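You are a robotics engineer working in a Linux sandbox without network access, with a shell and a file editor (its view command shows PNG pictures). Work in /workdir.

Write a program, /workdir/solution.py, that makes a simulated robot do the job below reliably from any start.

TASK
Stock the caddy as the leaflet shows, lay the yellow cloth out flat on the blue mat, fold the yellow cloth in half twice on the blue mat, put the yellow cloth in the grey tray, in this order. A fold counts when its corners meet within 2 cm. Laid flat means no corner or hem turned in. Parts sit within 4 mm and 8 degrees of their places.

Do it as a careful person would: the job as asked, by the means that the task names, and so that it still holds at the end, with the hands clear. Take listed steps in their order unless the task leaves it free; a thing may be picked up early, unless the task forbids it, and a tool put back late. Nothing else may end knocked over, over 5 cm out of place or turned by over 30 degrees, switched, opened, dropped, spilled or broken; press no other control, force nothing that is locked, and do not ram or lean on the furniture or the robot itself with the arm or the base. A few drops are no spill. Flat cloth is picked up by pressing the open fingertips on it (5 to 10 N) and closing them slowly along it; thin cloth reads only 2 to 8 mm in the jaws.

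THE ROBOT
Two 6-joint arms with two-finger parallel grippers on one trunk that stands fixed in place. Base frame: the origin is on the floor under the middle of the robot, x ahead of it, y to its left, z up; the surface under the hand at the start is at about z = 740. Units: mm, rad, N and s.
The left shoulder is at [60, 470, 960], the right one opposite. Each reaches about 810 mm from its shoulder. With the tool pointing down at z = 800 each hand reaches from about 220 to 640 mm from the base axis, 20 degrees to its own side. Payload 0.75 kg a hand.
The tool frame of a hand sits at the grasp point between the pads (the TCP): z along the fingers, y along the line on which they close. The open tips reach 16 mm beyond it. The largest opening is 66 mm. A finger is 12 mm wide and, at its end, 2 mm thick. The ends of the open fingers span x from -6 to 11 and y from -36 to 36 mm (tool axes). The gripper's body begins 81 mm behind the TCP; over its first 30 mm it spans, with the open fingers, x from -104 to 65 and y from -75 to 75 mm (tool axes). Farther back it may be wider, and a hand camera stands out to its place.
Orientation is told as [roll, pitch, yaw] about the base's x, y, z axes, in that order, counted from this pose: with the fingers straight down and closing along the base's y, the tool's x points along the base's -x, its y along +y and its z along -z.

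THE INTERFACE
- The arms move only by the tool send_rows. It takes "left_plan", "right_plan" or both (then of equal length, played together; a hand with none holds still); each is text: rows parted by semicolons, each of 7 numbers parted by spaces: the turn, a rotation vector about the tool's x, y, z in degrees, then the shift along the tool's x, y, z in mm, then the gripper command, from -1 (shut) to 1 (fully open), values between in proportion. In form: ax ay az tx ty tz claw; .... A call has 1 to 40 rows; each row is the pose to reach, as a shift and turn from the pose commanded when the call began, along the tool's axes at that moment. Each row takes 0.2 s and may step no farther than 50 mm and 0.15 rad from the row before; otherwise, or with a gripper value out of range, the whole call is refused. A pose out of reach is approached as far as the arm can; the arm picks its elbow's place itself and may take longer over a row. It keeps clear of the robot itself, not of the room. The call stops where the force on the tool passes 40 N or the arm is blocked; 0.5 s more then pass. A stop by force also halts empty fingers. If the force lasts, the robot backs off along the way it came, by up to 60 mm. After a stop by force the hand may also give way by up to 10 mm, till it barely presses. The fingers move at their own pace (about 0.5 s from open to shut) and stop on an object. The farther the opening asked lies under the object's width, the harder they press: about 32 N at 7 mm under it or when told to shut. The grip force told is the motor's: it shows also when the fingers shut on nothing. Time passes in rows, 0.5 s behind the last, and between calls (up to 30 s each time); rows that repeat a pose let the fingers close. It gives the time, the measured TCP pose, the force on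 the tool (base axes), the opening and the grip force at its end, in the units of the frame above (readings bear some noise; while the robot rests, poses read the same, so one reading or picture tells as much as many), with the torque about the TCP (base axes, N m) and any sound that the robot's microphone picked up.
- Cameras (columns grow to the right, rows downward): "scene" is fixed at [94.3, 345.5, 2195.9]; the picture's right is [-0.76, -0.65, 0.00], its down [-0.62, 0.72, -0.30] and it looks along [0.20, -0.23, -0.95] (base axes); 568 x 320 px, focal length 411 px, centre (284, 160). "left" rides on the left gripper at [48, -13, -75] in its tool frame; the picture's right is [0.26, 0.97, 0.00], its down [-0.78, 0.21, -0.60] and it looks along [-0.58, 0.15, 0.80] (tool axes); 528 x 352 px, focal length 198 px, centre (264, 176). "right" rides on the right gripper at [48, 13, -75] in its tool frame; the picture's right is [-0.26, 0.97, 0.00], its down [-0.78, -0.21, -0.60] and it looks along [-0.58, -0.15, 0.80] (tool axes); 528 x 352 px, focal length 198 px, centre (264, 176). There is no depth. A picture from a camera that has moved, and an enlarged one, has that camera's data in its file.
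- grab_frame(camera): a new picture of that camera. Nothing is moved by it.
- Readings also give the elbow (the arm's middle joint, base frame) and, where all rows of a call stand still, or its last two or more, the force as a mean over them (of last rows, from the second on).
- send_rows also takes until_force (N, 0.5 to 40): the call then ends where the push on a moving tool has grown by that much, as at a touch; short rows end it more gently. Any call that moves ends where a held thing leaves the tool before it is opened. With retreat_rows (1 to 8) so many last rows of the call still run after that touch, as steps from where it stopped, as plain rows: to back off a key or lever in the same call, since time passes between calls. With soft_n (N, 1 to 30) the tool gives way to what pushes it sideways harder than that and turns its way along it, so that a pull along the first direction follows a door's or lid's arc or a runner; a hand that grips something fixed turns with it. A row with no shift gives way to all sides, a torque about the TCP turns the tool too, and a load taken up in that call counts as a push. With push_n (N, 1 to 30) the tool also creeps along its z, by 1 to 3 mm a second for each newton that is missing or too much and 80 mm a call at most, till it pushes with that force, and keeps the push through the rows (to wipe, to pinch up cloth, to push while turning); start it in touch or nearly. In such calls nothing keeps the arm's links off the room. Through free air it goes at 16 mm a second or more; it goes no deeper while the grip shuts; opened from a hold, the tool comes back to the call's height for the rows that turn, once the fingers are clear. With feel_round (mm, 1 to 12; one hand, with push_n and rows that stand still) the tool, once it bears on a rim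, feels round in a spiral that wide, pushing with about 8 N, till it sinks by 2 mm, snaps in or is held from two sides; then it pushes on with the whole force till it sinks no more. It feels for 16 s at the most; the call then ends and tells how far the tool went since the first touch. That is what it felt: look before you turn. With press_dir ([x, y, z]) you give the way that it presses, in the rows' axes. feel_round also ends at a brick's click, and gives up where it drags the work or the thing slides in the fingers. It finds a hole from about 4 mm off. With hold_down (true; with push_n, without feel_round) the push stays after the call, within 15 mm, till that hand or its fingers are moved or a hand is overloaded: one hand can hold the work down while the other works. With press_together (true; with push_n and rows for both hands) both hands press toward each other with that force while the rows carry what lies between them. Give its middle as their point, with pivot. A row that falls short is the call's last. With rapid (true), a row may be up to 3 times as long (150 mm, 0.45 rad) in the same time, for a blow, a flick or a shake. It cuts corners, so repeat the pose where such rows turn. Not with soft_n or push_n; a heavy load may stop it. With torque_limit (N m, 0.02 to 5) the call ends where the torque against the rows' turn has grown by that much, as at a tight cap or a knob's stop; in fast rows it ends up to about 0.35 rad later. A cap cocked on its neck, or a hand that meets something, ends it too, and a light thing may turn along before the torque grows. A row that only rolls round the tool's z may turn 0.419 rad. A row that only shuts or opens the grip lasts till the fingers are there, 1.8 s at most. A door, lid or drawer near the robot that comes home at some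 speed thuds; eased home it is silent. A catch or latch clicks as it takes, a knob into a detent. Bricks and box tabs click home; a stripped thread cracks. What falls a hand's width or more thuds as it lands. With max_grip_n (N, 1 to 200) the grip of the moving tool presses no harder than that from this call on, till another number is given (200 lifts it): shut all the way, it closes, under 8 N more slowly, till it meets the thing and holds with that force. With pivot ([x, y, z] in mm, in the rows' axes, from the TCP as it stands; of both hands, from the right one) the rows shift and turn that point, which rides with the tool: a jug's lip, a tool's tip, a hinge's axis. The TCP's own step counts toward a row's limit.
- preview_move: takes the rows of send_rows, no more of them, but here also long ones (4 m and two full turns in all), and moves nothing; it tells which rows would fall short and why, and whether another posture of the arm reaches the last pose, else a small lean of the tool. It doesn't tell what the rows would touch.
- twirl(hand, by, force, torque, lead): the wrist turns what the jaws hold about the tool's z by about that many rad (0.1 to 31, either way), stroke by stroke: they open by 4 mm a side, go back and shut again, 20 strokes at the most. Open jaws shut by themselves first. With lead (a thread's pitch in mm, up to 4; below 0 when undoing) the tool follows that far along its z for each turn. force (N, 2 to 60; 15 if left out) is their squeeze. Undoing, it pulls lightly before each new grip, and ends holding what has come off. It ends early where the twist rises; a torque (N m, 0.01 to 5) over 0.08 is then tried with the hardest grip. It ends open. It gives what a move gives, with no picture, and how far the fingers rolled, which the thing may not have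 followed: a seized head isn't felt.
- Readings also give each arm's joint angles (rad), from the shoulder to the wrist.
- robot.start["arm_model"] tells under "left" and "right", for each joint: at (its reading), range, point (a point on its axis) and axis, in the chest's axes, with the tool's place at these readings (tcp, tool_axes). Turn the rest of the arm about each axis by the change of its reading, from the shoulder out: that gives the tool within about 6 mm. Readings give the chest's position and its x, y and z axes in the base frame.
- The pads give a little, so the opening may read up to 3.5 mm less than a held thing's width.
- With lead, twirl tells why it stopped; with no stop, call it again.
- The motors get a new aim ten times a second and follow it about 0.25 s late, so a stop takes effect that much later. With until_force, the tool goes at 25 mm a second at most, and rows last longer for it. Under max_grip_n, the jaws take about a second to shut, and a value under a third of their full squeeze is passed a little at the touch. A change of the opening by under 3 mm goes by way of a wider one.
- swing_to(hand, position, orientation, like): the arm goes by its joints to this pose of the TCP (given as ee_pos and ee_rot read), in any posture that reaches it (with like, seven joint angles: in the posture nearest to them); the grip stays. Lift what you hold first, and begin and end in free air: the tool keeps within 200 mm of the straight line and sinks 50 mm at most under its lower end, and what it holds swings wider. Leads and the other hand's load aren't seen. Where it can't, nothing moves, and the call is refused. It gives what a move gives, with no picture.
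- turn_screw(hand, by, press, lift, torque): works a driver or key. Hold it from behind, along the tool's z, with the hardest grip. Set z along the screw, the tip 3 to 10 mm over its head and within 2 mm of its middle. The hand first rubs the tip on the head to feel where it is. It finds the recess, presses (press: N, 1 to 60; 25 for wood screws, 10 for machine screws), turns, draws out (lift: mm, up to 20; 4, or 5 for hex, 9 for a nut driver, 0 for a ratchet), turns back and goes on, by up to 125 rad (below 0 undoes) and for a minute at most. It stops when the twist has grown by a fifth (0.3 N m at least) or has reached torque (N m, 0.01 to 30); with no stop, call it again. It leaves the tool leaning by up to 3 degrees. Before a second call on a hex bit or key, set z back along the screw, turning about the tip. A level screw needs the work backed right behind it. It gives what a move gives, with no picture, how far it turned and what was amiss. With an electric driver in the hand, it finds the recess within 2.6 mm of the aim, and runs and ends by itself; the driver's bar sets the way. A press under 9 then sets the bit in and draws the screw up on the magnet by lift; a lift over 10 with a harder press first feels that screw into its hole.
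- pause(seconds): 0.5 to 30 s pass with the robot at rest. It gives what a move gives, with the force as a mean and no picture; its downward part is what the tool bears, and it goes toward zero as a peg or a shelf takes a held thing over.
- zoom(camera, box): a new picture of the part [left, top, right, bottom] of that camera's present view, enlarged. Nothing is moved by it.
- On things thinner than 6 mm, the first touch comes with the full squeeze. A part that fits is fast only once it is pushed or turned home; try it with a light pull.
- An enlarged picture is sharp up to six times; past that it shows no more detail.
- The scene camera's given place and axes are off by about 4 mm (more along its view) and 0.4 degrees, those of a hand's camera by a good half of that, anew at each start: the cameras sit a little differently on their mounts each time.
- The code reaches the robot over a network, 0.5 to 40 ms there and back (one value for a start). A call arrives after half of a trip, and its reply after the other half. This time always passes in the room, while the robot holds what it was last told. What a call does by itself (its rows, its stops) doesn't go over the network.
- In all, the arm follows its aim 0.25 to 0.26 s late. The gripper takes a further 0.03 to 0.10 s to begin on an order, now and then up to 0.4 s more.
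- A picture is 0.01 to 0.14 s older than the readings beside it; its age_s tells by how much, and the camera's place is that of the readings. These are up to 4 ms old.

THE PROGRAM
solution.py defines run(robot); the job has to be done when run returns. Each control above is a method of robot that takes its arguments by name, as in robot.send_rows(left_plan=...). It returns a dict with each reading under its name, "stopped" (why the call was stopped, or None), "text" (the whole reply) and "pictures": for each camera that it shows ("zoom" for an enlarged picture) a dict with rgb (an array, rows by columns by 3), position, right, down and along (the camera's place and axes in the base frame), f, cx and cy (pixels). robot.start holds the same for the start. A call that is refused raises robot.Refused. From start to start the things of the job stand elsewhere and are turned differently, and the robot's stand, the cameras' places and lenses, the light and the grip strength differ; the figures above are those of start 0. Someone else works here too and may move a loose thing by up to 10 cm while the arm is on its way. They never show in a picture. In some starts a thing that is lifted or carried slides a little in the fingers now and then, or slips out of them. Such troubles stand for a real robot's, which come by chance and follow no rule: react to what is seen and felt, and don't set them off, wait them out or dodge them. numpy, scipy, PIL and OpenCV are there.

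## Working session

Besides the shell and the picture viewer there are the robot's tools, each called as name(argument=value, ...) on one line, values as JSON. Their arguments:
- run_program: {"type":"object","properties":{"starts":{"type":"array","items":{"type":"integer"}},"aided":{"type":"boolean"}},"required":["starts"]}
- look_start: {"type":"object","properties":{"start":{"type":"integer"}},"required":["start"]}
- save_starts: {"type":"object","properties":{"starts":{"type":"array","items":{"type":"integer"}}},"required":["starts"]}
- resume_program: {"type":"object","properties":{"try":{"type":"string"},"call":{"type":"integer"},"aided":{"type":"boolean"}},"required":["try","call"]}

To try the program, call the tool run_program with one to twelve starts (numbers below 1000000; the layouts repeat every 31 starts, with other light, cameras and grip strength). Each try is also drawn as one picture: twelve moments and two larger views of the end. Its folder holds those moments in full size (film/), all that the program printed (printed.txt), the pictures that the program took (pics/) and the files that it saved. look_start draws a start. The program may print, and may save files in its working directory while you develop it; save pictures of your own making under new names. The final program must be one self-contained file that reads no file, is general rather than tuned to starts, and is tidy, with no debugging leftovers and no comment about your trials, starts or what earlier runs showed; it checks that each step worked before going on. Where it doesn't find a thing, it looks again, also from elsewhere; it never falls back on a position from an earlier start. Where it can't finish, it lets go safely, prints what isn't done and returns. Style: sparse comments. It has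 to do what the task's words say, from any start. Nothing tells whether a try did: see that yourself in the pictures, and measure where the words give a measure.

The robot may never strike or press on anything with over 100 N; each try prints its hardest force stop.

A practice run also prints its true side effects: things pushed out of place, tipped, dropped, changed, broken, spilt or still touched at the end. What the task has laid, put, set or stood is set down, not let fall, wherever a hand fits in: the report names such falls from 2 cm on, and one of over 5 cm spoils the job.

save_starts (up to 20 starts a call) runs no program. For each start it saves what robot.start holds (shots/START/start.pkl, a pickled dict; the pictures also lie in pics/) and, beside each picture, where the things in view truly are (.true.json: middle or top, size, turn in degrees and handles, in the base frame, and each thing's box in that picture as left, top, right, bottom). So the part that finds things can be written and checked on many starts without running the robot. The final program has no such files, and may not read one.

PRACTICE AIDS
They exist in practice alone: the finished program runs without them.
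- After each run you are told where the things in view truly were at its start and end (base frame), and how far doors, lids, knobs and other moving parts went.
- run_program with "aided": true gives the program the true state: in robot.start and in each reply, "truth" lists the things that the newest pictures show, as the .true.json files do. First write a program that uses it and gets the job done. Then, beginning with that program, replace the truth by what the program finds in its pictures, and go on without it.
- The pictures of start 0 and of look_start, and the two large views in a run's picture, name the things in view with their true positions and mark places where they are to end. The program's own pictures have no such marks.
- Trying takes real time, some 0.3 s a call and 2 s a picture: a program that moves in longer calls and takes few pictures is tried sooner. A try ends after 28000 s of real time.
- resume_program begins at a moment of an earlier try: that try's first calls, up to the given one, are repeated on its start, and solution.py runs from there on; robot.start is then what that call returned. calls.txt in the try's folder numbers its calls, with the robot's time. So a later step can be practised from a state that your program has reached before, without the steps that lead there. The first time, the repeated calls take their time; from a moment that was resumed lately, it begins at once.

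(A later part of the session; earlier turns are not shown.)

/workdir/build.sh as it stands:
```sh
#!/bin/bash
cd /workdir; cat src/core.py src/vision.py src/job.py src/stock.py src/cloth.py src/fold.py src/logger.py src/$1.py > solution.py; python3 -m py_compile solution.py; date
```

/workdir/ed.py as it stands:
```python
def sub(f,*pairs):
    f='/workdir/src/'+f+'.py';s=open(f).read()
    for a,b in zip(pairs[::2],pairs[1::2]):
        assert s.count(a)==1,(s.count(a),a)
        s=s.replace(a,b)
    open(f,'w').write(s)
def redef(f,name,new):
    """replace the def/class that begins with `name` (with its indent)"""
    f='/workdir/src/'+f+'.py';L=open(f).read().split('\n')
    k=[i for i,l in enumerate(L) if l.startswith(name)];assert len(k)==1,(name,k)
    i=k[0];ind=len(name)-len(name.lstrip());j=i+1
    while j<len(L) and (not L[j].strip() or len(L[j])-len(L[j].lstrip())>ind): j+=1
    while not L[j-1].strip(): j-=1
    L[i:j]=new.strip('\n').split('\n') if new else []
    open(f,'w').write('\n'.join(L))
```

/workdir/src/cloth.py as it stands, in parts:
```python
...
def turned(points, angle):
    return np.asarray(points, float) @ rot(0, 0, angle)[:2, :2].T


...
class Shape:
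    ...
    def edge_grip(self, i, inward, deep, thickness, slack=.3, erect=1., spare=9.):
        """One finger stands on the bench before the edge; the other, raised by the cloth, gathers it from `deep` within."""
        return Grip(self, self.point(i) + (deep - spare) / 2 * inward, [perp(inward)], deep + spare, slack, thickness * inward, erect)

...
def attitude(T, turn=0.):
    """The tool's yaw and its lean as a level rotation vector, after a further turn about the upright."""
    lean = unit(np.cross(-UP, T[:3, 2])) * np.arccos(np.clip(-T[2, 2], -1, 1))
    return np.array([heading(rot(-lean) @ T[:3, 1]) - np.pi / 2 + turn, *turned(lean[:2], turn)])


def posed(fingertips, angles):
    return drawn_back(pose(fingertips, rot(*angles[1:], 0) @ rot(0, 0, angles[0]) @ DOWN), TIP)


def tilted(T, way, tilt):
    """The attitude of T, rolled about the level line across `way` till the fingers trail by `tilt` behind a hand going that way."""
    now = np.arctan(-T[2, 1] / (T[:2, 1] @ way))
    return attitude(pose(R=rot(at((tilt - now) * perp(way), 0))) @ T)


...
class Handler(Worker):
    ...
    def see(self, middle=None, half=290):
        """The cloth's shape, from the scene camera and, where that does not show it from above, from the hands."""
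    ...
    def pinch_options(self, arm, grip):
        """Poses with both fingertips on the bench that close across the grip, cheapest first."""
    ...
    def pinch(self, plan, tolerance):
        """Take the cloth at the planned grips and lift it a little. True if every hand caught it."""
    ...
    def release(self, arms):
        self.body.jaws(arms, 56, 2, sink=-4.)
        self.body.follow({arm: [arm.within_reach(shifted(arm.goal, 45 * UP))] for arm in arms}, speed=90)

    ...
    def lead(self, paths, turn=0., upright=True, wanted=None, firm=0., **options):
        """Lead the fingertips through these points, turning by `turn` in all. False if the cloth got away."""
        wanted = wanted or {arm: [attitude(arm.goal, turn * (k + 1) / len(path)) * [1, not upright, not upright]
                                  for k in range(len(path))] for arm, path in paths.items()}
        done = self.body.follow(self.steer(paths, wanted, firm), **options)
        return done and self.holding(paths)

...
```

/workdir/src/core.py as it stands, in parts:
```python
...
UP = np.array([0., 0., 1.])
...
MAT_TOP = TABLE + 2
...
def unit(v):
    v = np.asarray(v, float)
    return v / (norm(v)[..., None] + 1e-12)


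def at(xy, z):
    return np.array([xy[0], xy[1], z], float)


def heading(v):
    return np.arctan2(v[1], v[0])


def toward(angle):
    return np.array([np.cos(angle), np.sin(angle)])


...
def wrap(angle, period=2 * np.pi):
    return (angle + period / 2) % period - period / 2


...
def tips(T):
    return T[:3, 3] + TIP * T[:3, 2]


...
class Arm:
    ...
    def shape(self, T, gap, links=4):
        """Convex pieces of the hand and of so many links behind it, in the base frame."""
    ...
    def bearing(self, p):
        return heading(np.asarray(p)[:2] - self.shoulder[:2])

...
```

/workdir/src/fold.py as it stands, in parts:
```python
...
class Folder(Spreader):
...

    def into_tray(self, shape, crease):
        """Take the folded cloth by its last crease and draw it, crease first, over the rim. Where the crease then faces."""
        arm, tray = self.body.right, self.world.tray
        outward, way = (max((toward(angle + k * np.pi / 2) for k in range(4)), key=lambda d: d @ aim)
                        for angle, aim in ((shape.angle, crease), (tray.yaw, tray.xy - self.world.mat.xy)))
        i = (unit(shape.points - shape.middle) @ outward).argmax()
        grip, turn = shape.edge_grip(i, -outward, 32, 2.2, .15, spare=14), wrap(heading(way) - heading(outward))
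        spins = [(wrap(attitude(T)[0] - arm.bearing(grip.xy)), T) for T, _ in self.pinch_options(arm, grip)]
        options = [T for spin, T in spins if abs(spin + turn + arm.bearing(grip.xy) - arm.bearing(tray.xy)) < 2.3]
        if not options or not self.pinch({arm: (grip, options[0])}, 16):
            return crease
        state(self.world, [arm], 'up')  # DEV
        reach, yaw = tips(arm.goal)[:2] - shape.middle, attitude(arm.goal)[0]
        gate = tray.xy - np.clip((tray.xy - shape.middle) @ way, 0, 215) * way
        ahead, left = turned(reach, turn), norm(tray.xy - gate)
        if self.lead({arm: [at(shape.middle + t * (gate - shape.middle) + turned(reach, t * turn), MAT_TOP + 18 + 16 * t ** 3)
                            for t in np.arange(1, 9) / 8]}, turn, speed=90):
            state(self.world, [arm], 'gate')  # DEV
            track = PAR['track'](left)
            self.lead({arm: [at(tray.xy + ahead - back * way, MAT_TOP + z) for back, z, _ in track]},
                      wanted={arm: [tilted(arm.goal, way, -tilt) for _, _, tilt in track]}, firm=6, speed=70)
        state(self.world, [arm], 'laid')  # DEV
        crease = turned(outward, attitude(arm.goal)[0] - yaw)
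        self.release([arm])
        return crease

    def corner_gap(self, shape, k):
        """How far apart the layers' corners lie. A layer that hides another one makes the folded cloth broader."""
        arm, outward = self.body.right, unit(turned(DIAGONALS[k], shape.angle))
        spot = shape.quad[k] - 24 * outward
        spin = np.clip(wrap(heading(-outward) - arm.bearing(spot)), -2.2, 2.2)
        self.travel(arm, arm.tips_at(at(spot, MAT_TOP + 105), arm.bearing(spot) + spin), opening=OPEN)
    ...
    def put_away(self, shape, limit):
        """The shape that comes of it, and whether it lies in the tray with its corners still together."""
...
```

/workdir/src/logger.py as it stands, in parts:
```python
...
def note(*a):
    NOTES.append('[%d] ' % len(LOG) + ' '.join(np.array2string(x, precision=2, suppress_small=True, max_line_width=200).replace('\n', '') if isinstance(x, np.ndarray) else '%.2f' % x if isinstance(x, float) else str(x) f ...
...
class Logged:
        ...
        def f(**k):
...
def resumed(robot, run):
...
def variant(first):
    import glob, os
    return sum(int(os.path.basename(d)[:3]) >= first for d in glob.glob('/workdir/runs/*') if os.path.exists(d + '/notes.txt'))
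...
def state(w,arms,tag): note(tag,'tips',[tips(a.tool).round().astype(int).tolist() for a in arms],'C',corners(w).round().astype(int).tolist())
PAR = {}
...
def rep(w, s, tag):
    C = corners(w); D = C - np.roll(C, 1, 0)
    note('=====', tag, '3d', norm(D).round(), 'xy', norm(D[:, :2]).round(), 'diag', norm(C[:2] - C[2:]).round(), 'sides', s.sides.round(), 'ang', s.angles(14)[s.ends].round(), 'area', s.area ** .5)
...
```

resume_program(try="104_start172", call=430, aided=true)

```text
start 172: the program ran to its end; ended at 674 s after 0 calls; force stops 0; side effects: none; picture: runs/105_start172/film.png
truly, at the start (base frame, mm): cleaning caddy middle [357.0, 138.0, 758.0], turned -87.0 degrees; alcohol dispenser middle [517.0, 249.0, 789.0], turned 45.0 degrees; flux remover can middle [506.0, 17.0, 804.0], turned -148.0 degrees; lacquer bottle middle [538.0, 156.0, 786.0], turned 132.0 degrees; swab tube middle [593.0, 377.0, 792.0], turned -51.0 degrees; flux bottle middle [653.0, 171.0, 790.0], turned 33.0 degrees; solder tube middle [446.0, 397.0, 780.0], turned -171.0 degrees; yellow cloth middle [620.0, -470.0, 755.0], its own corners [[562.0, -480.0, 741.0], [601.0, -548.0, 754.0], [741.0, -442.0, 741.0], [598.0, -423.0, 741.0]], 26% lying open; blue mat top [425.0, -90.0, 742.0], turned -90.0 degrees; clean tray top [358.0, -425.0, 744.0], turned -90.0 degrees; grey tray middle [358.0, -425.0, 750.0], turned -90.0 degrees
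truly, at the end (base frame, mm): cleaning caddy middle [358.0, 137.0, 758.0], turned -87.0 degrees; alcohol dispenser middle [380.0, 199.0, 795.0], turned 37.0 degrees; flux remover can middle [386.0, 132.0, 809.0], turned -158.0 degrees; lacquer bottle middle [388.0, 74.0, 793.0], turned -95.0 degrees; swab tube middle [319.0, 196.0, 798.0], turned -58.0 degrees; flux bottle middle [324.0, 129.0, 797.0], turned 97.0 degrees; solder tube middle [325.0, 70.0, 788.0], turned 113.0 degrees; yellow cloth middle [385.0, -139.0, 748.0], its own corners [[454.0, -192.0, 747.0], [455.0, -188.0, 743.0], [462.0, -197.0, 752.0], [460.0, -186.0, 747.0]], 25% lying open; blue mat top [425.0, -90.0, 742.0], turned -90.0 degrees; clean tray top [358.0, -425.0, 744.0], turned -90.0 degrees; grey tray middle [358.0, -425.0, 750.0], turned -90.0 degrees
KeyError: 'time_s'
```

```bash
cd /workdir; python3 fa.py 105 t; grep -h "FROM\|steer\|\] in \|gap" runs/105*/notes.txt
```

```text
(no output)
```

```bash
cd /workdir && cat > src/exp31.py <<'E'
@logged
def run(robot):
    PAR.update(close=0,track=lambda left:((.9*left,40,.45),(.75*left,55,.8),(.55*left,75,.8),(55,75,.8),(22,45,.6),(-3,20,0)))
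    r,c='104_start172',430
    note('FROM',r,c)
    b,w,_=resumed(robot,r);f=Folder(b,w);s=f.see()
    f.put_away(s,20)
E
./build.sh exp31
```

```text
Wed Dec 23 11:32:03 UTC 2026
```

resume_program(try="104_start172", call=430, aided=true)

```text
start 172: the program ran to its end; ended at 710 s after 22 calls; force stops 0; side effects: none; picture: runs/106_start172/film.png
truly, at the start (base frame, mm): cleaning caddy middle [357.0, 138.0, 758.0], turned -87.0 degrees; alcohol dispenser middle [517.0, 249.0, 789.0], turned 45.0 degrees; flux remover can middle [506.0, 17.0, 804.0], turned -148.0 degrees; lacquer bottle middle [538.0, 156.0, 786.0], turned 132.0 degrees; swab tube middle [593.0, 377.0, 792.0], turned -51.0 degrees; flux bottle middle [653.0, 171.0, 790.0], turned 33.0 degrees; solder tube middle [446.0, 397.0, 780.0], turned -171.0 degrees; yellow cloth middle [620.0, -470.0, 755.0], its own corners [[562.0, -480.0, 741.0], [601.0, -548.0, 754.0], [741.0, -442.0, 741.0], [598.0, -423.0, 741.0]], 26% lying open; blue mat top [425.0, -90.0, 742.0], turned -90.0 degrees; clean tray top [358.0, -425.0, 744.0], turned -90.0 degrees; grey tray middle [358.0, -425.0, 750.0], turned -90.0 degrees
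truly, at the end (base frame, mm): cleaning caddy middle [358.0, 137.0, 758.0], turned -87.0 degrees; alcohol dispenser middle [380.0, 199.0, 795.0], turned 37.0 degrees; flux remover can middle [386.0, 132.0, 809.0], turned -158.0 degrees; lacquer bottle middle [388.0, 74.0, 793.0], turned -95.0 degrees; swab tube middle [319.0, 196.0, 798.0], turned -58.0 degrees; flux bottle middle [324.0, 129.0, 797.0], turned 97.0 degrees; solder tube middle [325.0, 70.0, 788.0], turned 113.0 degrees; yellow cloth middle [361.0, -421.0, 750.0], its own corners [[425.0, -364.0, 749.0], [421.0, -361.0, 745.0], [432.0, -358.0, 749.0], [418.0, -359.0, 747.0]], 25% lying open; blue mat top [425.0, -90.0, 742.0], turned -90.0 degrees; clean tray top [358.0, -425.0, 744.0], turned -90.0 degrees; grey tray middle [358.0, -425.0, 750.0], turned -90.0 degrees
```

```bash
cd /workdir; python3 fa.py 106 t; grep -h "FROM\|steer\|\] in \|gap" runs/106*/notes.txt
```

```text
172 20 tray | f2  -1, -4   5,  2   6,-10 | up  -1, -5   1,  0   4, -6 | gate  -2, -3   2,  1  -1, -8 | laid  -3, -4   2,  3  -1,-11 | end  -3, -4   2,  3   3,-11
[0] FROM 104_start172 430
[14] steer room [59] apart  short [0] end [[0, 0, 0]]
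[15] steer room [37] apart  short [0] end [[0, 0, 0]]
[20] in -28.45 [1.24 3.83]
[22] gap 4.27 [137.13 150.87]
```

```bash
cd /workdir && python3 - <<'E'
from ed import *
redef('fold','    def into_tray','''
    def into_tray(self, shape, crease):
        """Take the folded cloth by its last crease and draw it, crease first, over the rim. Where the crease then faces.

        The fingertips lead, for the upper layers would slip if the bend around them were straightened."""
        arm, tray = self.body.right, self.world.tray
        outward, way = (max((toward(angle + k * np.pi / 2) for k in range(4)), key=lambda d: d @ aim)
                        for angle, aim in ((shape.angle, crease), (tray.yaw, tray.xy - self.world.mat.xy)))
        i = (unit(shape.points - shape.middle) @ outward).argmax()
        grip, turn = shape.edge_grip(i, -outward, 32, 2.2, .15, spare=14), wrap(heading(way) - heading(outward))
        spins = [(wrap(attitude(T)[0] - arm.bearing(grip.xy)), T) for T, _ in self.pinch_options(arm, grip)]
        options = [T for spin, T in spins if abs(spin + turn + arm.bearing(grip.xy) - arm.bearing(tray.xy)) < 2.3]
        if not options or not self.pinch({arm: (grip, options[0])}, 16):
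            return crease
        state(self.world, [arm], 'up')  # DEV
        reach, yaw = tips(arm.goal)[:2] - shape.middle, attitude(arm.goal)[0]
        left = np.clip((tray.xy - shape.middle) @ way, 0, 215)
        to_rim = [(shape.middle + t * (tray.xy - left * way - shape.middle), 18 + 16 * t ** 3, t * turn, min(2 * t, .5))
                  for t in np.arange(1, 9) / 8]
        over = [(tray.xy - min(back, left) * way, z, turn, tilt)
                for back, z, tilt in ((160, 55, .8), (120, 75, .8), (55, 75, .8), (22, 45, .6), (-3, 20, 0))]
        for track, speed in ((to_rim, 90), (over, 70)):
            path = [at(middle + turned(reach, angle), MAT_TOP + z) for middle, z, angle, _ in track]
            wanted = [tilted(posed(UP, [yaw + angle, 0, 0]), turned(outward, angle), -tilt) for _, _, angle, tilt in track]
            if not self.lead({arm: path}, wanted={arm: wanted}, firm=3, speed=speed):
                break
            state(self.world, [arm], 'gate' if speed == 90 else 'laid')  # DEV
        crease = turned(outward, attitude(arm.goal)[0] - yaw)
        self.release([arm])
        return crease
''')
E
./build.sh exp31
```

```text
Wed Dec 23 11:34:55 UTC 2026
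```

resume_program(try="104_start172", call=430, aided=true)

```text
start 172: the program ran to its end; ended at 710 s after 22 calls; force stops 0; side effects: none; picture: runs/107_start172/film.png
truly, at the start (base frame, mm): cleaning caddy middle [357.0, 138.0, 758.0], turned -87.0 degrees; alcohol dispenser middle [517.0, 249.0, 789.0], turned 45.0 degrees; flux remover can middle [506.0, 17.0, 804.0], turned -148.0 degrees; lacquer bottle middle [538.0, 156.0, 786.0], turned 132.0 degrees; swab tube middle [593.0, 377.0, 792.0], turned -51.0 degrees; flux bottle middle [653.0, 171.0, 790.0], turned 33.0 degrees; solder tube middle [446.0, 397.0, 780.0], turned -171.0 degrees; yellow cloth middle [620.0, -470.0, 755.0], its own corners [[562.0, -480.0, 741.0], [601.0, -548.0, 754.0], [741.0, -442.0, 741.0], [598.0, -423.0, 741.0]], 26% lying open; blue mat top [425.0, -90.0, 742.0], turned -90.0 degrees; clean tray top [358.0, -425.0, 744.0], turned -90.0 degrees; grey tray middle [358.0, -425.0, 750.0], turned -90.0 degrees
truly, at the end (base frame, mm): cleaning caddy middle [358.0, 137.0, 758.0], turned -87.0 degrees; alcohol dispenser middle [380.0, 199.0, 795.0], turned 37.0 degrees; flux remover can middle [386.0, 132.0, 809.0], turned -158.0 degrees; lacquer bottle middle [388.0, 74.0, 793.0], turned -95.0 degrees; swab tube middle [319.0, 196.0, 798.0], turned -58.0 degrees; flux bottle middle [324.0, 129.0, 797.0], turned 97.0 degrees; solder tube middle [325.0, 70.0, 788.0], turned 113.0 degrees; yellow cloth middle [362.0, -424.0, 750.0], its own corners [[425.0, -363.0, 749.0], [421.0, -360.0, 746.0], [438.0, -369.0, 754.0], [427.0, -370.0, 749.0]], 26% lying open; blue mat top [425.0, -90.0, 742.0], turned -90.0 degrees; clean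 tray top [358.0, -425.0, 744.0], turned -90.0 degrees; grey tray middle [358.0, -425.0, 750.0], turned -90.0 degrees
```

```bash
cd /workdir; python3 fa.py 107 t; grep -h "FROM\|steer\|\] in \|gap" runs/107*/notes.txt; cat src/vision.py | head -c 29000
```

```text
172 20 tray | f2  -1, -4   5,  2   6,-10 | up  -1, -4   1,  1   5, -5 | gate  -2, -3   2,  0   0,-11 | laid  -3, -4 -12, -7 -15,-19 | end  -3, -4 -10, -6  -9,-17
[0] FROM 104_start172 430
[14] steer room [60] apart  short [0] end [[-1, 0, 0]]
[15] steer room [38] apart  short [0] end [[-1, 0, 0]]
[20] in -29.14 [0.37 0.28]
[22] gap 20.81 [140.43 151.75]

# ---------------------------------------------------------------- pictures

BENCH, MAT, DARK, PALE, RED, BLUE, YELLOW, BROWN, GREEN, OTHER = (1 << k for k in range(10))
ANY = 1023
GROUND = BENCH | MAT


def colour_classes(rgb):
    logs = np.log(rgb + 8)
    a, b = logs[..., 0] - logs[..., 1], logs[..., 2] - logs[..., 1]
    light = rgb.mean(-1)
    grey = (abs(a - .01) < .19) & (abs(b + .04) < .2)
    rules = [(light < 22, DARK), (a > .78 - .35 * np.minimum(b + .3, 0), RED),
             ((a > np.maximum(.25, -.45 * b)) & (b > -1.1), BROWN),
             ((a > -.1) & (b < -.42), YELLOW), ((a < -.3) & (b < -.41), GREEN),
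             ((a < -.39) & (b > .2), BLUE), ((a < .05) & (b > .16), MAT),
             ((a < -.18), BENCH), (grey & (light < 98), DARK), (grey, PALE)]
    return np.select([r for r, _ in rules], [c for _, c in rules], OTHER).astype(np.uint16)


class View:
    """A picture with its colours balanced and classed; what the robot hides has class 0."""

    def __init__(self, world, camera, picture):
        self.world, self.arm = world, world.body.arms.get(camera)
        self.f, self.centre = picture['f'], np.array([picture['cx'], picture['cy']])
        self.told = camera_pose(picture)
        if self.arm:
            self.q = self.arm.joints(self.told @ inv(self.arm.mount))
        rgb = cv2.GaussianBlur(np.asarray(picture['rgb'], np.float32), (0, 0), .7)
        r, g, b = rgb.transpose(2, 0, 1)
        samples = [((g > 1.3 * r) & (g < 1.95 * r) & (g > 1.04 * b) & (b > 1.06 * r), (78, 120, 98)),
                   ((b > 1.3 * g) & (b < 2 * g) & (g > r) & (g < 1.5 * r) & (b > 50), (69, 82, 128))]
        seen, colour = max(samples, key=lambda s: s[0].sum())
        if seen.sum() > 3000:
            world.gains[camera] = np.float32(colour / np.median(rgb[seen], 0))
        self.rgb = rgb * world.gains.get(camera, 1)
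        self.size = np.array(rgb.shape[1::-1])
        self.colours = colour_classes(self.rgb)
        self.classes = self.colours * ~self.robot_mask()

    def robot_mask(self):
        mask = np.zeros(self.rgb.shape[:2], np.uint8)
        into = inv(self.pose())
        for arm in self.world.body.arms.values():
            pieces = arm.shape(arm.tool, arm.gap)[:4 if arm is self.arm else None]
            for piece in pieces:
                X = apply(into, piece)
                if (X[:, 2] > 8).sum() > 2:
                    cv2.fillConvexPoly(mask, cv2.convexHull(np.int32(self.pixels(X[X[:, 2] > 8]))), 1)
        spread = int(self.f * (.03 if self.arm else .01))
        near = cv2.dilate(mask, np.ones((2 * spread + 1,) * 2, np.uint8))
        dark = cv2.dilate(np.uint8(self.colours & (DARK | PALE | OTHER) > 0) * near, np.ones((5, 5), np.uint8))
        return dark > 0

    def pose(self, x=None):
        x = self.world.x if x is None else x
        if not self.arm:
            return self.told @ nudge(x[SCENE])
        error = x[ARM[self.arm.side]]
        return self.arm.true_pose(self.q, error) @ self.arm.camera_on_tool(error)

    def pixels(self, X):
        return X[..., :2] / np.maximum(X[..., 2:], 1) * self.f + self.centre - .5

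    def project(self, X):
        return self.pixels(apply(inv(self.pose()), X))

    def on_plane(self, uv, z):
        C = self.pose()
        d = (np.asarray(uv, float) + .5 - self.centre) / self.f
        d = d @ C[:3, :2].T + C[:3, 2]
        return C[:3, 3] + d * ((z - C[2, 3]) / np.minimum(d[..., 2:], -1e-3))

    def read(self, image, uv):
        """The image at these pixels, 0 outside it."""
        flat = np.clip(uv, -9, 9000).astype(np.float32).reshape(-1, 2)
        rows = np.resize(flat, (-(-len(flat) // 4096), 4096, 2))
        out = cv2.remap(image, rows, None, cv2.INTER_LINEAR if image.dtype == np.float32 else cv2.INTER_NEAREST)
        return out.reshape(-1, *image.shape[2:])[:len(flat)].reshape(uv.shape[:-1] + image.shape[2:])

    def find_edges(self, uv, normal, reach, inner, outer, lenience):
        """How far along each normal the picture has an edge, at best from an inner to an outer class."""
        s = np.arange(-np.ceil(reach.max()) - 3, np.ceil(reach.max()) + 3.1, .5)
        line = uv[:, None] + s[:, None] * normal[:, None]
        rgb, classes = self.read(self.rgb, line), self.read(self.classes, line)
        fits = (classes[:, :-10] & inner[:, None] > 0) & (classes[:, 10:] & outer[:, None] > 0)
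        step = rgb[:, 6:-4] - rgb[:, 4:-6]
        shade = (outer == DARK)[:, None]
        strength = np.where(shade, np.maximum(-step.sum(-1), 0) / 1.7, norm(step))
        fits &= np.where(shade, rgb[:, 10:].sum(-1) < .88 * rgb[:, :-10].sum(-1), classes[:, :-10] != classes[:, 10:])
        s = s[5:-5]
        rated = strength * np.maximum(fits, lenience) * (abs(s) <= reach[:, None]) * (1 - .3 * abs(s) / reach[:, None])
        best = rated.argmax(1)
        near = np.clip(best[:, None] + np.arange(-3, 4), 0, len(s) - 1)
        weights = np.take_along_axis(strength, near, 1) ** 2 + 1e-9
        return (weights * s[near]).sum(1) / weights.sum(1), rated.max(1) > 3.5


# ---------------------------------------------------------------- things

def ring(count):
    return np.c_[toward(np.arange(count) * 2 * np.pi / count).T, np.zeros(count)]


def outline(half, spacing):
    """Points on a rectangle's sides and their outward normals."""
    points, normals = [], []
    for out in ring(4).round():
        side = np.cross(UP, out)
        length = abs(side[:2]) @ half - 5
        for t in np.linspace(-length, length, int(2 * length / spacing) + 2):
            points.append(out * at(half, 0) + t * side)
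            normals.append(out)
    return np.array(points), np.array(normals)


def edge_set(X, out, inner, outer, along=None):
    along = np.cross(UP, out) if along is None else along
    return [np.broadcast_to(v, np.shape(X)) for v in (X, along, out)] + \
        [np.broadcast_to(v, len(X)) for v in (inner, outer)]


class Thing:
    """A rigid thing whose frame lies in the middle of its foot."""
    yaws = np.zeros(1)
    grid, least, enough, lenience = 6., .55, 50, 0.
    slack = (6, 6, .01, 1e-4, 1e-4, .05)

    def __init__(self, name):
        self.name = name
        self.base = self.slot = self.world = self.holder = None
        self.stocked = False

    def local(self, x=None):
        return self.base @ nudge((self.world.x if x is None else x)[self.slot])

    @property
    def pose(self):
        return self.holder.tool @ self.local() if self.holder else self.local()

    @property
    def xy(self):
        return self.pose[:2, 3]

    @property
    def yaw(self):
        return heading(self.pose[:, 0])

    def bonus(self, view, place):
        return 0.

    def hides(self, eye, X):
        return np.zeros(len(X), bool)


class Slab(Thing):
    def __init__(self, name, size, colour, around, period):
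        super().__init__(name)
        self.half, self.height = np.array(size[:2]) / 2, size[2]
        self.colour, self.around, self.radius = colour, around, norm(self.half)
        self.yaws = np.arange(-period / 2, period / 2, np.pi / 36)

    def probes(self):
        X, out = outline(self.half, self.half[0] / 2.5)
        top = self.height * UP
        return [(np.vstack([top, X - 7 * out + top, X[::3] / 2 + top]), self.colour),
                (X + 9 * out + top, ANY & ~self.colour)]

    def hull(self, margin=0.):
        x, y = self.half + margin
        return block((0, -x, x, -y, y), (self.height, -x, x, -y, y), (4, 4, 2))

    def edges(self, eye):
        X, out = outline(self.half, self.half[0] / 22)
        X[:, 2] = np.where(((eye - X) * out).sum(1) > 0, 0, self.height)
        return [edge_set(X, out, self.colour, self.around)]

    def beyond(self, xy):
        """How far these points lie outside the outline; below 0 within it."""
        return (abs((xy - self.xy) @ self.pose[:2, :2]) - self.half).max(-1)

    def distance(self, X):
        d = np.c_[abs(X[:, :2]) - self.half, X[:, 2] - self.height]
        return norm(np.maximum(d, 0)) + np.minimum(d.max(1), 0)


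class Mat(Slab):
    slack = (18, 18, .01, 1e-4, 1e-4, .07)

    def __init__(self):
        super().__init__('blue mat', (390, 390, 2), MAT, BENCH, np.pi / 2)


class Tray(Slab):
    FLOOR = 4.

    def __init__(self):
        super().__init__('grey tray', (215, 215, 20), PALE, GROUND, np.pi / 2)

    def distance(self, X):
        return np.maximum(super().distance(X), (self.half - 3 - abs(X[:, :2])).min(1))


class Caddy(Slab):
    FLOOR = 6.
    slack = (6, 6, 1, .008, .008, .06)

    def __init__(self, parts):
        super().__init__('caddy', (190, 124, 34), DARK, GROUND, 2 * np.pi)
        self.parts = parts

    def probes(self):
        (top, colour), (around, _) = super().probes()
        return [(top, ANY & ~GROUND if self.parts[0].stocked else colour), (around, ANY & ~DARK)]

    def bonus(self, view, place):
        light, signs = view.rgb.mean(-1) * (view.classes & (DARK | PALE) > 0), []
        for p in self.parts:
            if p.stocked:
                axis = at(p.hole, 0) + np.outer(np.linspace(45, p.levels[1], 6), UP)
                signs.append(view.read(view.classes, place(axis)) & p.colour > 0)
            else:
                top, hole = (view.read(light, place(at(p.hole, self.height) + ring(6) * (p.bore + d))) for d in (5, -5))
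                signs.append(np.clip(3 * (top - hole) / (top + 1), -1, 1) * (top > 0) * (hole > 0))
        return np.hstack(signs).mean(-1)

    def edges(self, eye):
        return super().edges(eye) + [edge_set(at(p.hole, self.height) + ring(32) * p.bore, -ring(32), DARK | PALE, DARK)
                                     for p in self.parts if not p.stocked]

    def hides(self, eye, X):
        t = (self.height - eye[2]) / np.minimum(X[:, 2] - eye[2], -1)
        return (X[:, 2] < self.height - 1) & (abs(eye[:2] + t[:, None] * (X - eye)[:, :2]) < self.half).all(1)

    def seat(self, part):
        return apply(self.pose, at(part.hole, self.FLOOR))


class Leaflet(Thing):
    """A card folded like a tent; its x axis points from the printed side to the back."""
    HALF, HEIGHT = np.array([96., 210.]), 265.
    yaws = np.arange(-.5, .51, .05)
    grid, radius = 8., 231.

    def face(self, across, up):
        return np.array([[self.HALF[0] * (z / self.HEIGHT - 1), y, z] for z in up for y in across])

    def probes(self):
        across = np.linspace(-200, 200, 7)
        return [(np.vstack([self.face([0], [8]), self.face(across, [8]), self.face([-203, 203], [40, 80, 120])]), PALE),
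                (np.vstack([self.face(across, [0]) - [9, 0, 0], self.face([-222, 222], [3, 25, 50])]), ANY & ~PALE)]

    def distance(self, X):
        slope = unit([self.HEIGHT, self.HALF[0]])
        d = np.c_[(abs(X[:, 0]) - self.HALF[0]) * slope[0] + X[:, 2] * slope[1],
                  abs(X[:, 1]) - self.HALF[1], X[:, 2] - self.HEIGHT]
        return norm(np.maximum(d, 0)) + np.minimum(d.max(1), 0) - 8


class Part(Thing):
    """A container, given by its profile of (height, radius), and its hole in the caddy."""
    grid, least, enough, lenience = 3., .3, 20, .45
    slack = (7, 7, .3, .002, .002, 1e-4)

    def __init__(self, name, profile, cap_from, colour, cap_colour, grip_at, hole, bore):
        super().__init__(name)
        self.levels, self.radii = np.array(profile, float).T
        self.radius, self.height = self.radii[0], self.levels[-1]
        self.cap_from, self.colour, self.cap_colour = cap_from, colour, cap_colour
        self.grip_at, self.hole, self.bore = grip_at, np.array(hole, float), bore

    def radius_at(self, z):
        return np.interp(z, self.levels, self.radii)

    def probes(self):
        r, heights = self.radius, self.levels[1] * np.array([.14, .3, .92])
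        return [(np.array([[r * np.cos(a), r * np.sin(a), z] for z in heights for a in (0, -.5, .5)]), self.colour),
                (np.array([[0, s * (r + 7), z] for z in heights for s in (-1, 1)] + [[r + 8, 0, 0]]), ANY & ~self.colour),
                (np.array([[0, s * self.radii[-1] / 2, self.height - 5] for s in (-1, 0, 1)]), self.cap_colour)]

    def hull(self, margin=0.):
        return np.vstack([ring(8) * (self.radius + margin) + z * UP
                          for z in np.linspace(-margin, self.height + margin, 4)])

    def crosses(self, eye, X, before):
        """Whether the sight lines to X meet the part, before X or anywhere."""
        d = X - eye
        middle = (at((0, 0), self.height / 2) - eye) @ d.T / norm(d) ** 2
        t = middle[:, None] + np.linspace(-.6, .6, 101) * self.height / norm(d)[:, None]
        P = eye + t[..., None] * d[:, None]
        inside = (P[..., 2] > 0) & (P[..., 2] < self.height) & (norm(P[..., :2]) < self.radius_at(P[..., 2]))
        return (inside & ((t < 1) | (not before))).any(1)

    def hides(self, eye, X):
        return self.crosses(eye, X, True)

    def edges(self, eye):
        sets = []
        z = np.arange(2, self.height - 1, 3.)
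        r = self.radius_at(z)
        straight = abs(self.radius_at(z + 1.5) - self.radius_at(z - 1.5)) < .05
        z, r = z[straight], r[straight]
        for side in (-1, 1):
            out = np.c_[toward(heading(eye) + side * np.arccos(np.minimum(r / norm(eye[:2]), 1))).T, 0 * z]
            sets.append((out * r[:, None] + np.outer(z, UP), out, 0 * out + UP))
        for z, r in zip(self.levels, self.radii):
            out = ring(48 if z == 0 else 28)
            sets.append((out * r + z * UP, out, np.cross(UP, out)))
        X, out, along = (np.vstack(v) for v in zip(*sets))
        on = ~self.crosses(eye, X + .6 * out, False)
        colour = np.where(X[:, 2] > self.cap_from, self.cap_colour, self.colour)
        sets = [edge_set(X[on], out[on], colour[on], ANY & ~colour[on], along[on])]
        if not self.colour & self.cap_colour:
            out = ring(28)
            X = out * self.radius_at(self.cap_from + .2) + self.cap_from * UP
            on = (unit(eye - X) * out).sum(1) > .15
            sets.append(edge_set(X[on], UP, self.colour, self.cap_colour, np.cross(UP, out[on])))
        return sets

    def distance(self, X):
        d = np.stack([norm(X[:, :2])[:, None] - self.radii[1:], X[:, 2:] - self.levels[1:]], -1)
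        return (norm(np.maximum(d, 0)) + np.minimum(d.max(-1), 0)).min(1)


def leaflet_parts():
    """The parts in the leaflet's order."""
    return [
        Part('alcohol dispenser', [(0, 26), (69, 26), (78, 17), (84, 17), (98, 21)], 78, PALE, PALE | DARK, 60, (-60, 26.4), 26.6),
        Part('flux remover can', [(0, 21), (98, 21.2), (120, 20.8), (125, 15.5)], 98, RED, DARK, 84, (7, 28), 21.6),
        Part('lacquer bottle', [(0, 19), (66, 19), (74, 13.3), (92, 13.3)], 74, BLUE, PALE, 60, (66, 28), 19.6),
        Part('swab tube', [(0, 16.5), (91, 16.5), (91.1, 17.2), (104, 17)], 91, YELLOW, PALE, 78, (-60, -36.6), 17.1),
        Part('flux bottle', [(0, 13.5), (64, 13.5), (73, 7.5), (88, 7.5), (100, 2.5)], 73, BROWN, DARK, 58, (7, -35), 14.1),
        Part('solder tube', [(0, 10.5), (68, 10.5), (68.1, 11.2), (80, 11)], 68, GREEN, PALE | DARK, 60, (66, -35), 11.1)]


# ---------------------------------------------------------------- what stands where

SCENE, SHAKE = slice(0, 6), slice(6, 12)
ARM = {'left': slice(12, 33), 'right': slice(33, 54)}
ARM_SPREAD = [.02, .012, .012, .045, .035, .05] + [4] * 3 + [.005] * 3 + [.004] * 3 + [1.8] * 3 + [.004] * 3
PLINTH = 181., 850.
WORK_AREA = (200, 900), (-640, 680)


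class World:
    """One Kalman filter over the places of things and the errors of arms and cameras."""

    def __init__(self, body):
        self.body, self.gains = body, {}
        self.parts = leaflet_parts()
        self.caddy = Caddy(self.parts)
        self.mat = Mat()
        self.tray = Tray()
        self.leaflet = Leaflet('leaflet')
        self.things = [self.mat, self.tray, self.leaflet, self.caddy] + self.parts
        self.x = np.zeros(54 + 6 * len(self.things))
        self.P = np.eye(len(self.x))
        self.forget(SCENE, [4, 4, 8, .007, .007, .007])
        for k, thing in enumerate(self.things):
            thing.world, thing.slot = self, slice(54 + 6 * k, 60 + 6 * k)
        for side, arm in body.arms.items():
            arm.error = self.x[ARM[side]]
            self.forget(ARM[side], ARM_SPREAD)
            self.tie_fingertips(arm)

    def forget(self, slot, spread):
        self.x[slot] = self.P[slot, :] = self.P[:, slot] = 0
        self.loosen(slot, spread)

    def loosen(self, slot, spread):
        self.P[slot, slot] += np.diag(np.square(spread))

    def put(self, thing, T, spread=None, holder=None):
        thing.base, thing.holder = T, holder
        self.forget(thing.slot, thing.slack if spread is None else spread)

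    def tie_fingertips(self, arm):
        """However the joints err, the fingertips lie within some millimetres of their reading."""
        slot = ARM[arm.side]
        q = arm.joints(arm.pointing(at((420, arm.shoulder[1] / 3), TABLE + 100)))
        H = np.array([arm.true_pose(q, e)[:3, 3] - arm.forward(q)[:3, 3] for e in np.eye(21) * 1e-4]).T / 1e-4
        P = self.P[slot, slot]
        P -= P @ H.T @ np.linalg.solve(H @ P @ H.T + 25 * np.eye(3), H @ P)

    def look(self, camera):
        return View(self, camera, self.body.robot.grab_frame(camera=camera)['pictures'][camera])

    def zoom(self, camera, points):
        """An enlarged picture that holds these points."""
        arm, whole = self.body.arms.get(camera), self.body.robot.start['pictures'][camera]
        C = arm.tool @ arm.camera_on_tool() if arm else camera_pose(whole) @ nudge(self.x[SCENE])
        size = np.array(whole['rgb'].shape[1::-1])
        X = apply(inv(C), points)
        uv = np.clip(X[:, :2] / np.maximum(X[:, 2:], 1) * whole['f'] + size / 2, 0, size)
        half = size / 2 * max((np.ptp(uv, axis=0) / size).max(), 1 / 6)
        if half[0] > .45 * size[0]:
            return self.look(camera)
        middle = np.clip((uv.min(0) + uv.max(0)) / 2, half, size - half)
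        box = [int(round(v)) for v in (*(middle - half), *(middle + half))]
        return View(self, camera, self.body.robot.zoom(camera=camera, box=box)['pictures']['zoom'])

    def ground(self, xy):
        for slab, top in ((self.tray, TABLE + Tray.FLOOR), (self.mat, MAT_TOP)):
            if slab.base is not None and slab.beyond(xy) < 0:
                return top
        return TABLE

    def rate(self, thing, views, xy, yaw):
        """How well the thing, standing at each of these places, explains the views."""
        groups = thing.probes()
        hits, shown = np.zeros((2, len(groups), len(xy)))
        bonus = 0.
        for view in views:
            angle = heading((view.pose()[:2, 3] - xy).T) if isinstance(thing, Part) else yaw
            c, s = np.cos(angle)[:, None], np.sin(angle)[:, None]

            def place(X):
                return view.project(np.stack([xy[:, :1] + c * X[:, 0] - s * X[:, 1],
                                              xy[:, 1:] + s * X[:, 0] + c * X[:, 1], TABLE + X[:, 2] + 0 * c], -1))
            weight = np.minimum(norm(np.ptp(place(groups[0][0][::3]), axis=1)) / 14, 1) ** 2
            for k, (X, colour) in enumerate(groups):
                classes = view.read(view.classes, place(X))
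                hits[k] += weight * (classes & colour > 0).mean(1)
                shown[k] += weight * (classes > 0).mean(1)
            bonus = bonus + thing.bonus(view, place)
        share = hits / (shown + .08)
        share[2:] = .5 + .5 * share[2:]
        return share.prod(0) * (1 + bonus / (shown[0] + .08))

    def gone(self, thing, views):
        """Whether the views show bare bench where the thing stood."""
        X = apply(thing.pose, thing.hull() * [.6, .6, .8])
        classes = np.hstack([view.read(view.classes, view.project(X)) for view in views])
        return (classes & GROUND > 0).sum() > .35 * (classes > 0).sum() + 2

    def search(self, thing, views, near=None, within=150.):
        """Put the thing where the views show it best; False if they do not show it."""
        xy = np.stack(np.meshgrid(*[np.arange(*r, thing.grid) for r in WORK_AREA]), -1).reshape(-1, 2)
        if near is not None:
            xy = xy[norm(xy - near) < within]
        if isinstance(thing, Slab):
            xy = xy[xy[:, 0] > PLINTH[0] + thing.half.min()]
        if isinstance(thing, (Part, Caddy)):
            xy = xy[norm(xy - self.body.left.shoulder[:2]) < 830]
        for other in self.things[1:3]:
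            if other.base is not None and other is not thing:
                xy = xy[other.distance(apply(inv(other.pose), np.c_[xy, np.full(len(xy), TABLE)])) > 0]
        X, colour = thing.probes()[0]
        if not isinstance(thing, Leaflet):
            X = X[::3] * UP if isinstance(thing, Part) else ring(8) * (thing.half.min() - 12) + X[0]
        X = np.c_[xy, np.full(len(xy), TABLE)][:, None] + X[:9]
        classes = np.hstack([view.read(view.classes, view.project(X)) for view in views])
        xy = xy[(classes & colour > 0).sum(1) > (.6 if isinstance(thing, Slab) else .25) * (classes > 0).sum(1) + .5]
        if not len(xy):
            return False
        scores = np.array([self.rate(thing, views, xy, np.full(len(xy), yaw)) for yaw in thing.yaws])
        turn, spot = np.unravel_index(scores.argmax(), scores.shape)
        note('search', thing.name, xy[spot], np.degrees(thing.yaws[turn]), scores.max(), len(xy))
        if scores.max() < thing.least:
            return False
        z = self.ground(xy[spot]) if isinstance(thing, Part) else TABLE
        self.put(thing, pose(at(xy[spot], z), rot(0, 0, thing.yaws[turn])))
        return True

    def seen_from(self, view, thing, x):
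        """The thing's pose in the camera's frame under the state x."""
        T = thing.local(x)
        if thing.holder is view.arm is not None:
            return inv(view.arm.camera_on_tool(x[ARM[view.arm.side]])) @ T
        return inv(view.pose(x) @ nudge(x[SHAKE])) @ T

    def visible_edges(self, view, thing, T):
        eye = inv(T)[:3, 3]
        X, along, out, inner, outer = (np.concatenate(v) for v in zip(*thing.edges(eye)))
        uv = view.pixels(apply(T, X))
        normal = unit((view.pixels(apply(T, X + .1 * along)) - uv)[:, ::-1] * [1, -1])
        normal *= np.sign(((view.pixels(apply(T, X + .1 * out)) - uv) * normal).sum(1))[:, None]
        shown = (view.read(view.classes, uv + 3 * normal) > 0) & (view.read(view.classes, uv - 3 * normal) > 0)
        shown &= apply(T, X)[:, 2] > 20
        for other in [self.caddy] + self.parts:
            if other is not thing and other.base is not None:
                into = inv(other.pose) @ thing.pose
                shown &= ~other.hides(apply(into, eye), apply(into, X))
        return X[shown], uv[shown], normal[shown], inner[shown], outer[shown]

    def fit(self, view, thing, least=.5):
        """Match the thing's edges and learn from them: the share that match, or None if too little of it shows."""
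        self.forget(SHAKE, [.25] * 3 + [.0008] * 3)
        x, L = self.x.copy(), np.linalg.cholesky(self.P + 1e-12 * np.eye(len(self.x)))
        used = np.r_[SHAKE, thing.slot, ARM[view.arm.side] if view.arm else SCENE]
        for shrink in (1, .5, .2, 0):
            T = self.seen_from(view, thing, x)
            X, uv, normal, inner, outer = self.visible_edges(view, thing, T)
            if len(X) < thing.enough:
                return None
            H = np.zeros((len(X), len(x)))
            for k in used:
                moved = self.seen_from(view, thing, x + 1e-5 * (np.arange(len(x)) == k))
                H[:, k] = ((view.pixels(apply(moved, X)) - uv) * normal).sum(1) / 1e-5
            A = H @ L
            blur = np.hypot(.6, .3 * view.f / np.median(apply(T, X)[:, 2]))
            reach = np.minimum(2.5 * norm(A), 45) * shrink + 3.5 * blur
            offset, found = view.find_edges(uv, normal, reach, inner, outer, thing.lenience)
            target, miss = offset + H @ (x - self.x), offset
            for scale in np.geomspace(reach.max() / 2, blur, 8):
                weight = found / (1 + (miss / scale / 1.5) ** 2) ** 2 / max(blur, scale / 2) ** 2 * min(1, 40 / len(X))
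                info = np.eye(len(x)) + A.T @ (A * weight[:, None])
                y = np.linalg.solve(info, A.T @ (weight * target))
                miss = target - A @ y
            x = self.x + L @ y
        good = found & (abs(miss) < 2.2 * blur)
        note('fit', thing.name, view.arm.side if view.arm else 'scene', good.sum(), '/', len(X), 'rms', float(np.sqrt(np.mean(miss[good] ** 2))) if good.any() else 0, 'y', norm(y), 'd', (x - self.x)[thing.slot] * [1, 1, 1, 57, 57, 57])
        self.debug = uv + normal * (offset - miss)[:, None], good; snap(view, self, thing.name)  # DEV
        if good.mean() < least or norm(y) > 7:
            return False
        self.x[:] = x
        P = L @ np.linalg.solve(info, L.T)
        self.P = (P + P.T) / 2
        return good.mean()

    def fit_best(self, view, thing, guesses, spread):
        """Fit from each of these poses, and keep the best match."""
        x, P, trials = self.x.copy(), self.P, []
        for T in guesses:
            self.x[:], self.P = x, P.copy()
            self.put(thing, T, spread, thing.holder)
            trials.append((self.fit(view, thing, .4) or 0, T, self.x.copy(), self.P))
        share, thing.base, self.x[:], self.P = max(trials, key=lambda trial: trial[0])
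        return share

    def clearance(self, X, ignore=()):
        """The least distance from these points to anything that stands on the bench."""
        least = min(60., np.maximum(X[:, 0] - PLINTH[0], X[:, 2] - PLINTH[1]).min())
        for thing in self.things[1:]:
            if thing.base is not None and thing not in ignore and not thing.holder:
                local = apply(inv(thing.pose), X)
                local = local[norm(local[:, :2]) < thing.radius + least]
                least = thing.distance(local).min(initial=least)
        return least
```

```bash
cd /workdir && python3 - <<'E'
from ed import *
sub('fold','((160, 55, .8), (120, 75, .8), (55, 75, .8), (22, 45, .6), (-3, 20, 0))',"PAR['track']")
E
cat > src/exp31.py <<'E'
@logged
def run(robot):
    V=[((160, 42, .8), (120, 48, .8), (55, 48, .8), (10, 40, .8), (-3, 20, 0)),
       ((160, 42, .8), (120, 50, .9), (55, 50, .9), (10, 42, .8), (-3, 20, 0)),
       ((160, 42, .8), (120, 36, .8), (55, 36, .8), (10, 34, .8), (-3, 20, 0))]
    PAR.update(close=0,track=V[variant(108)])
    r,c='104_start172',430
    note('FROM',r,c,PAR['track'])
    b,w,_=resumed(robot,r);f=Folder(b,w);s=f.see()
    f.into_tray(s,np.array([-1,0]));s=f.see(w.tray.xy+[0,100]);rep(w,s,'tray')
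E
./build.sh exp31
```

```text
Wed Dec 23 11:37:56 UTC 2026
```

resume_program(try="104_start172", call=430, aided=true)

```text
start 172: the program ran to its end; ended at 704 s after 18 calls; force stops 0; side effects: none; picture: runs/108_start172/film.png
truly, at the start (base frame, mm): cleaning caddy middle [357.0, 138.0, 758.0], turned -87.0 degrees; alcohol dispenser middle [517.0, 249.0, 789.0], turned 45.0 degrees; flux remover can middle [506.0, 17.0, 804.0], turned -148.0 degrees; lacquer bottle middle [538.0, 156.0, 786.0], turned 132.0 degrees; swab tube middle [593.0, 377.0, 792.0], turned -51.0 degrees; flux bottle middle [653.0, 171.0, 790.0], turned 33.0 degrees; solder tube middle [446.0, 397.0, 780.0], turned -171.0 degrees; yellow cloth middle [620.0, -470.0, 755.0], its own corners [[562.0, -480.0, 741.0], [601.0, -548.0, 754.0], [741.0, -442.0, 741.0], [598.0, -423.0, 741.0]], 26% lying open; blue mat top [425.0, -90.0, 742.0], turned -90.0 degrees; clean tray top [358.0, -425.0, 744.0], turned -90.0 degrees; grey tray middle [358.0, -425.0, 750.0], turned -90.0 degrees
truly, at the end (base frame, mm): cleaning caddy middle [358.0, 137.0, 758.0], turned -87.0 degrees; alcohol dispenser middle [380.0, 199.0, 795.0], turned 37.0 degrees; flux remover can middle [386.0, 132.0, 809.0], turned -158.0 degrees; lacquer bottle middle [388.0, 74.0, 793.0], turned -95.0 degrees; swab tube middle [319.0, 196.0, 798.0], turned -58.0 degrees; flux bottle middle [324.0, 129.0, 797.0], turned 97.0 degrees; solder tube middle [325.0, 70.0, 788.0], turned 113.0 degrees; yellow cloth middle [358.0, -424.0, 750.0], its own corners [[423.0, -370.0, 747.0], [418.0, -368.0, 745.0], [430.0, -360.0, 755.0], [420.0, -364.0, 748.0]], 26% lying open; blue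 mat top [425.0, -90.0, 742.0], turned -90.0 degrees; clean tray top [358.0, -425.0, 744.0], turned -90.0 degrees; grey tray middle [358.0, -425.0, 750.0], turned -90.0 degrees
```

resume_program(try="104_start172", call=430, aided=true)

```text
start 172: the program ran to its end; ended at 704 s after 18 calls; force stops 0; side effects: none; picture: runs/109_start172/film.png
truly, at the start (base frame, mm): cleaning caddy middle [357.0, 138.0, 758.0], turned -87.0 degrees; alcohol dispenser middle [517.0, 249.0, 789.0], turned 45.0 degrees; flux remover can middle [506.0, 17.0, 804.0], turned -148.0 degrees; lacquer bottle middle [538.0, 156.0, 786.0], turned 132.0 degrees; swab tube middle [593.0, 377.0, 792.0], turned -51.0 degrees; flux bottle middle [653.0, 171.0, 790.0], turned 33.0 degrees; solder tube middle [446.0, 397.0, 780.0], turned -171.0 degrees; yellow cloth middle [620.0, -470.0, 755.0], its own corners [[562.0, -480.0, 741.0], [601.0, -548.0, 754.0], [741.0, -442.0, 741.0], [598.0, -423.0, 741.0]], 26% lying open; blue mat top [425.0, -90.0, 742.0], turned -90.0 degrees; clean tray top [358.0, -425.0, 744.0], turned -90.0 degrees; grey tray middle [358.0, -425.0, 750.0], turned -90.0 degrees
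truly, at the end (base frame, mm): cleaning caddy middle [358.0, 137.0, 758.0], turned -87.0 degrees; alcohol dispenser middle [380.0, 199.0, 795.0], turned 37.0 degrees; flux remover can middle [386.0, 132.0, 809.0], turned -158.0 degrees; lacquer bottle middle [388.0, 74.0, 793.0], turned -95.0 degrees; swab tube middle [319.0, 196.0, 798.0], turned -58.0 degrees; flux bottle middle [324.0, 129.0, 797.0], turned 97.0 degrees; solder tube middle [325.0, 70.0, 788.0], turned 113.0 degrees; yellow cloth middle [356.0, -425.0, 750.0], its own corners [[423.0, -370.0, 749.0], [419.0, -369.0, 745.0], [426.0, -359.0, 755.0], [418.0, -363.0, 748.0]], 26% lying open; blue mat top [425.0, -90.0, 742.0], turned -90.0 degrees; clean tray top [358.0, -425.0, 744.0], turned -90.0 degrees; grey tray middle [358.0, -425.0, 750.0], turned -90.0 degrees
```

resume_program(try="104_start172", call=430, aided=true)

```text
start 172: the program ran to its end; ended at 704 s after 18 calls; force stops 0; side effects: none; picture: runs/110_start172/film.png
truly, at the start (base frame, mm): cleaning caddy middle [357.0, 138.0, 758.0], turned -87.0 degrees; alcohol dispenser middle [517.0, 249.0, 789.0], turned 45.0 degrees; flux remover can middle [506.0, 17.0, 804.0], turned -148.0 degrees; lacquer bottle middle [538.0, 156.0, 786.0], turned 132.0 degrees; swab tube middle [593.0, 377.0, 792.0], turned -51.0 degrees; flux bottle middle [653.0, 171.0, 790.0], turned 33.0 degrees; solder tube middle [446.0, 397.0, 780.0], turned -171.0 degrees; yellow cloth middle [620.0, -470.0, 755.0], its own corners [[562.0, -480.0, 741.0], [601.0, -548.0, 754.0], [741.0, -442.0, 741.0], [598.0, -423.0, 741.0]], 26% lying open; blue mat top [425.0, -90.0, 742.0], turned -90.0 degrees; clean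 tray top [358.0, -425.0, 744.0], turned -90.0 degrees; grey tray middle [358.0, -425.0, 750.0], turned -90.0 degrees
truly, at the end (base frame, mm): cleaning caddy middle [358.0, 137.0, 758.0], turned -87.0 degrees; alcohol dispenser middle [380.0, 199.0, 795.0], turned 37.0 degrees; flux remover can middle [386.0, 132.0, 809.0], turned -158.0 degrees; lacquer bottle middle [388.0, 74.0, 793.0], turned -95.0 degrees; swab tube middle [319.0, 196.0, 798.0], turned -58.0 degrees; flux bottle middle [324.0, 129.0, 797.0], turned 97.0 degrees; solder tube middle [325.0, 70.0, 788.0], turned 113.0 degrees; yellow cloth middle [357.0, -424.0, 750.0], its own corners [[422.0, -368.0, 749.0], [417.0, -362.0, 746.0], [426.0, -360.0, 756.0], [416.0, -364.0, 749.0]], 26% lying open; blue mat top [425.0, -90.0, 742.0], turned -90.0 degrees; clean tray top [358.0, -425.0, 744.0], turned -90.0 degrees; grey tray middle [358.0, -425.0, 750.0], turned -90.0 degrees
```

```bash
cd /workdir; for k in 108 109 110; do python3 fa.py $k t; grep -h "FROM\|steer" runs/$k*/notes.txt; done
```

```text
172 18 tray | f2  -1, -4   5,  2   6,-10 | up  -2, -4   0,  1   1, -6 | gate  -2, -4   3,  0   4,-10 | laid  -2, -5   4, -2   8,-13 | end  -2, -5   4, -2   8,-12
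[0] FROM 104_start172 430 ((160, 42, 0.8), (120, 48, 0.8), (55, 48, 0.8), (10, 40, 0.8), (-3, 20, 0))
[12] steer room [60] apart  short [0] end [[-1, 0, 0]]
[13] steer room [21] apart  short [0] end [[-1, 0, 0]]
172 18 tray | f2  -1, -4   5,  2   6,-10 | up  -1, -4   0,  0   4, -5 | gate  -2, -3   1,  0   3, -7 | laid  -1, -4   6,  1  10, -7 | end  -1, -4   6,  1  10, -7
[0] FROM 104_start172 430 ((160, 42, 0.8), (120, 50, 0.9), (55, 50, 0.9), (10, 42, 0.8), (-3, 20, 0))
[12] steer room [60] apart  short [0] end [[-1, 0, 0]]
[13] steer room [22] apart  short [0] end [[-1, 0, 0]]
172 18 tray | f2  -1, -4   5,  2   6,-10 | up  -2, -4   1,  1   2, -6 | gate  -3, -3   5,  0   3, -9 | laid  -6, -6  -2,  0   2,-11 | end  -6, -5  -2,  1   2, -9
[0] FROM 104_start172 430 ((160, 42, 0.8), (120, 36, 0.8), (55, 36, 0.8), (10, 34, 0.8), (-3, 20, 0))
[12] steer room [60] apart  short [0] end [[-1, 0, 0]]
[13] steer room [13] apart  short [0] end [[0, 0, 0]]
```

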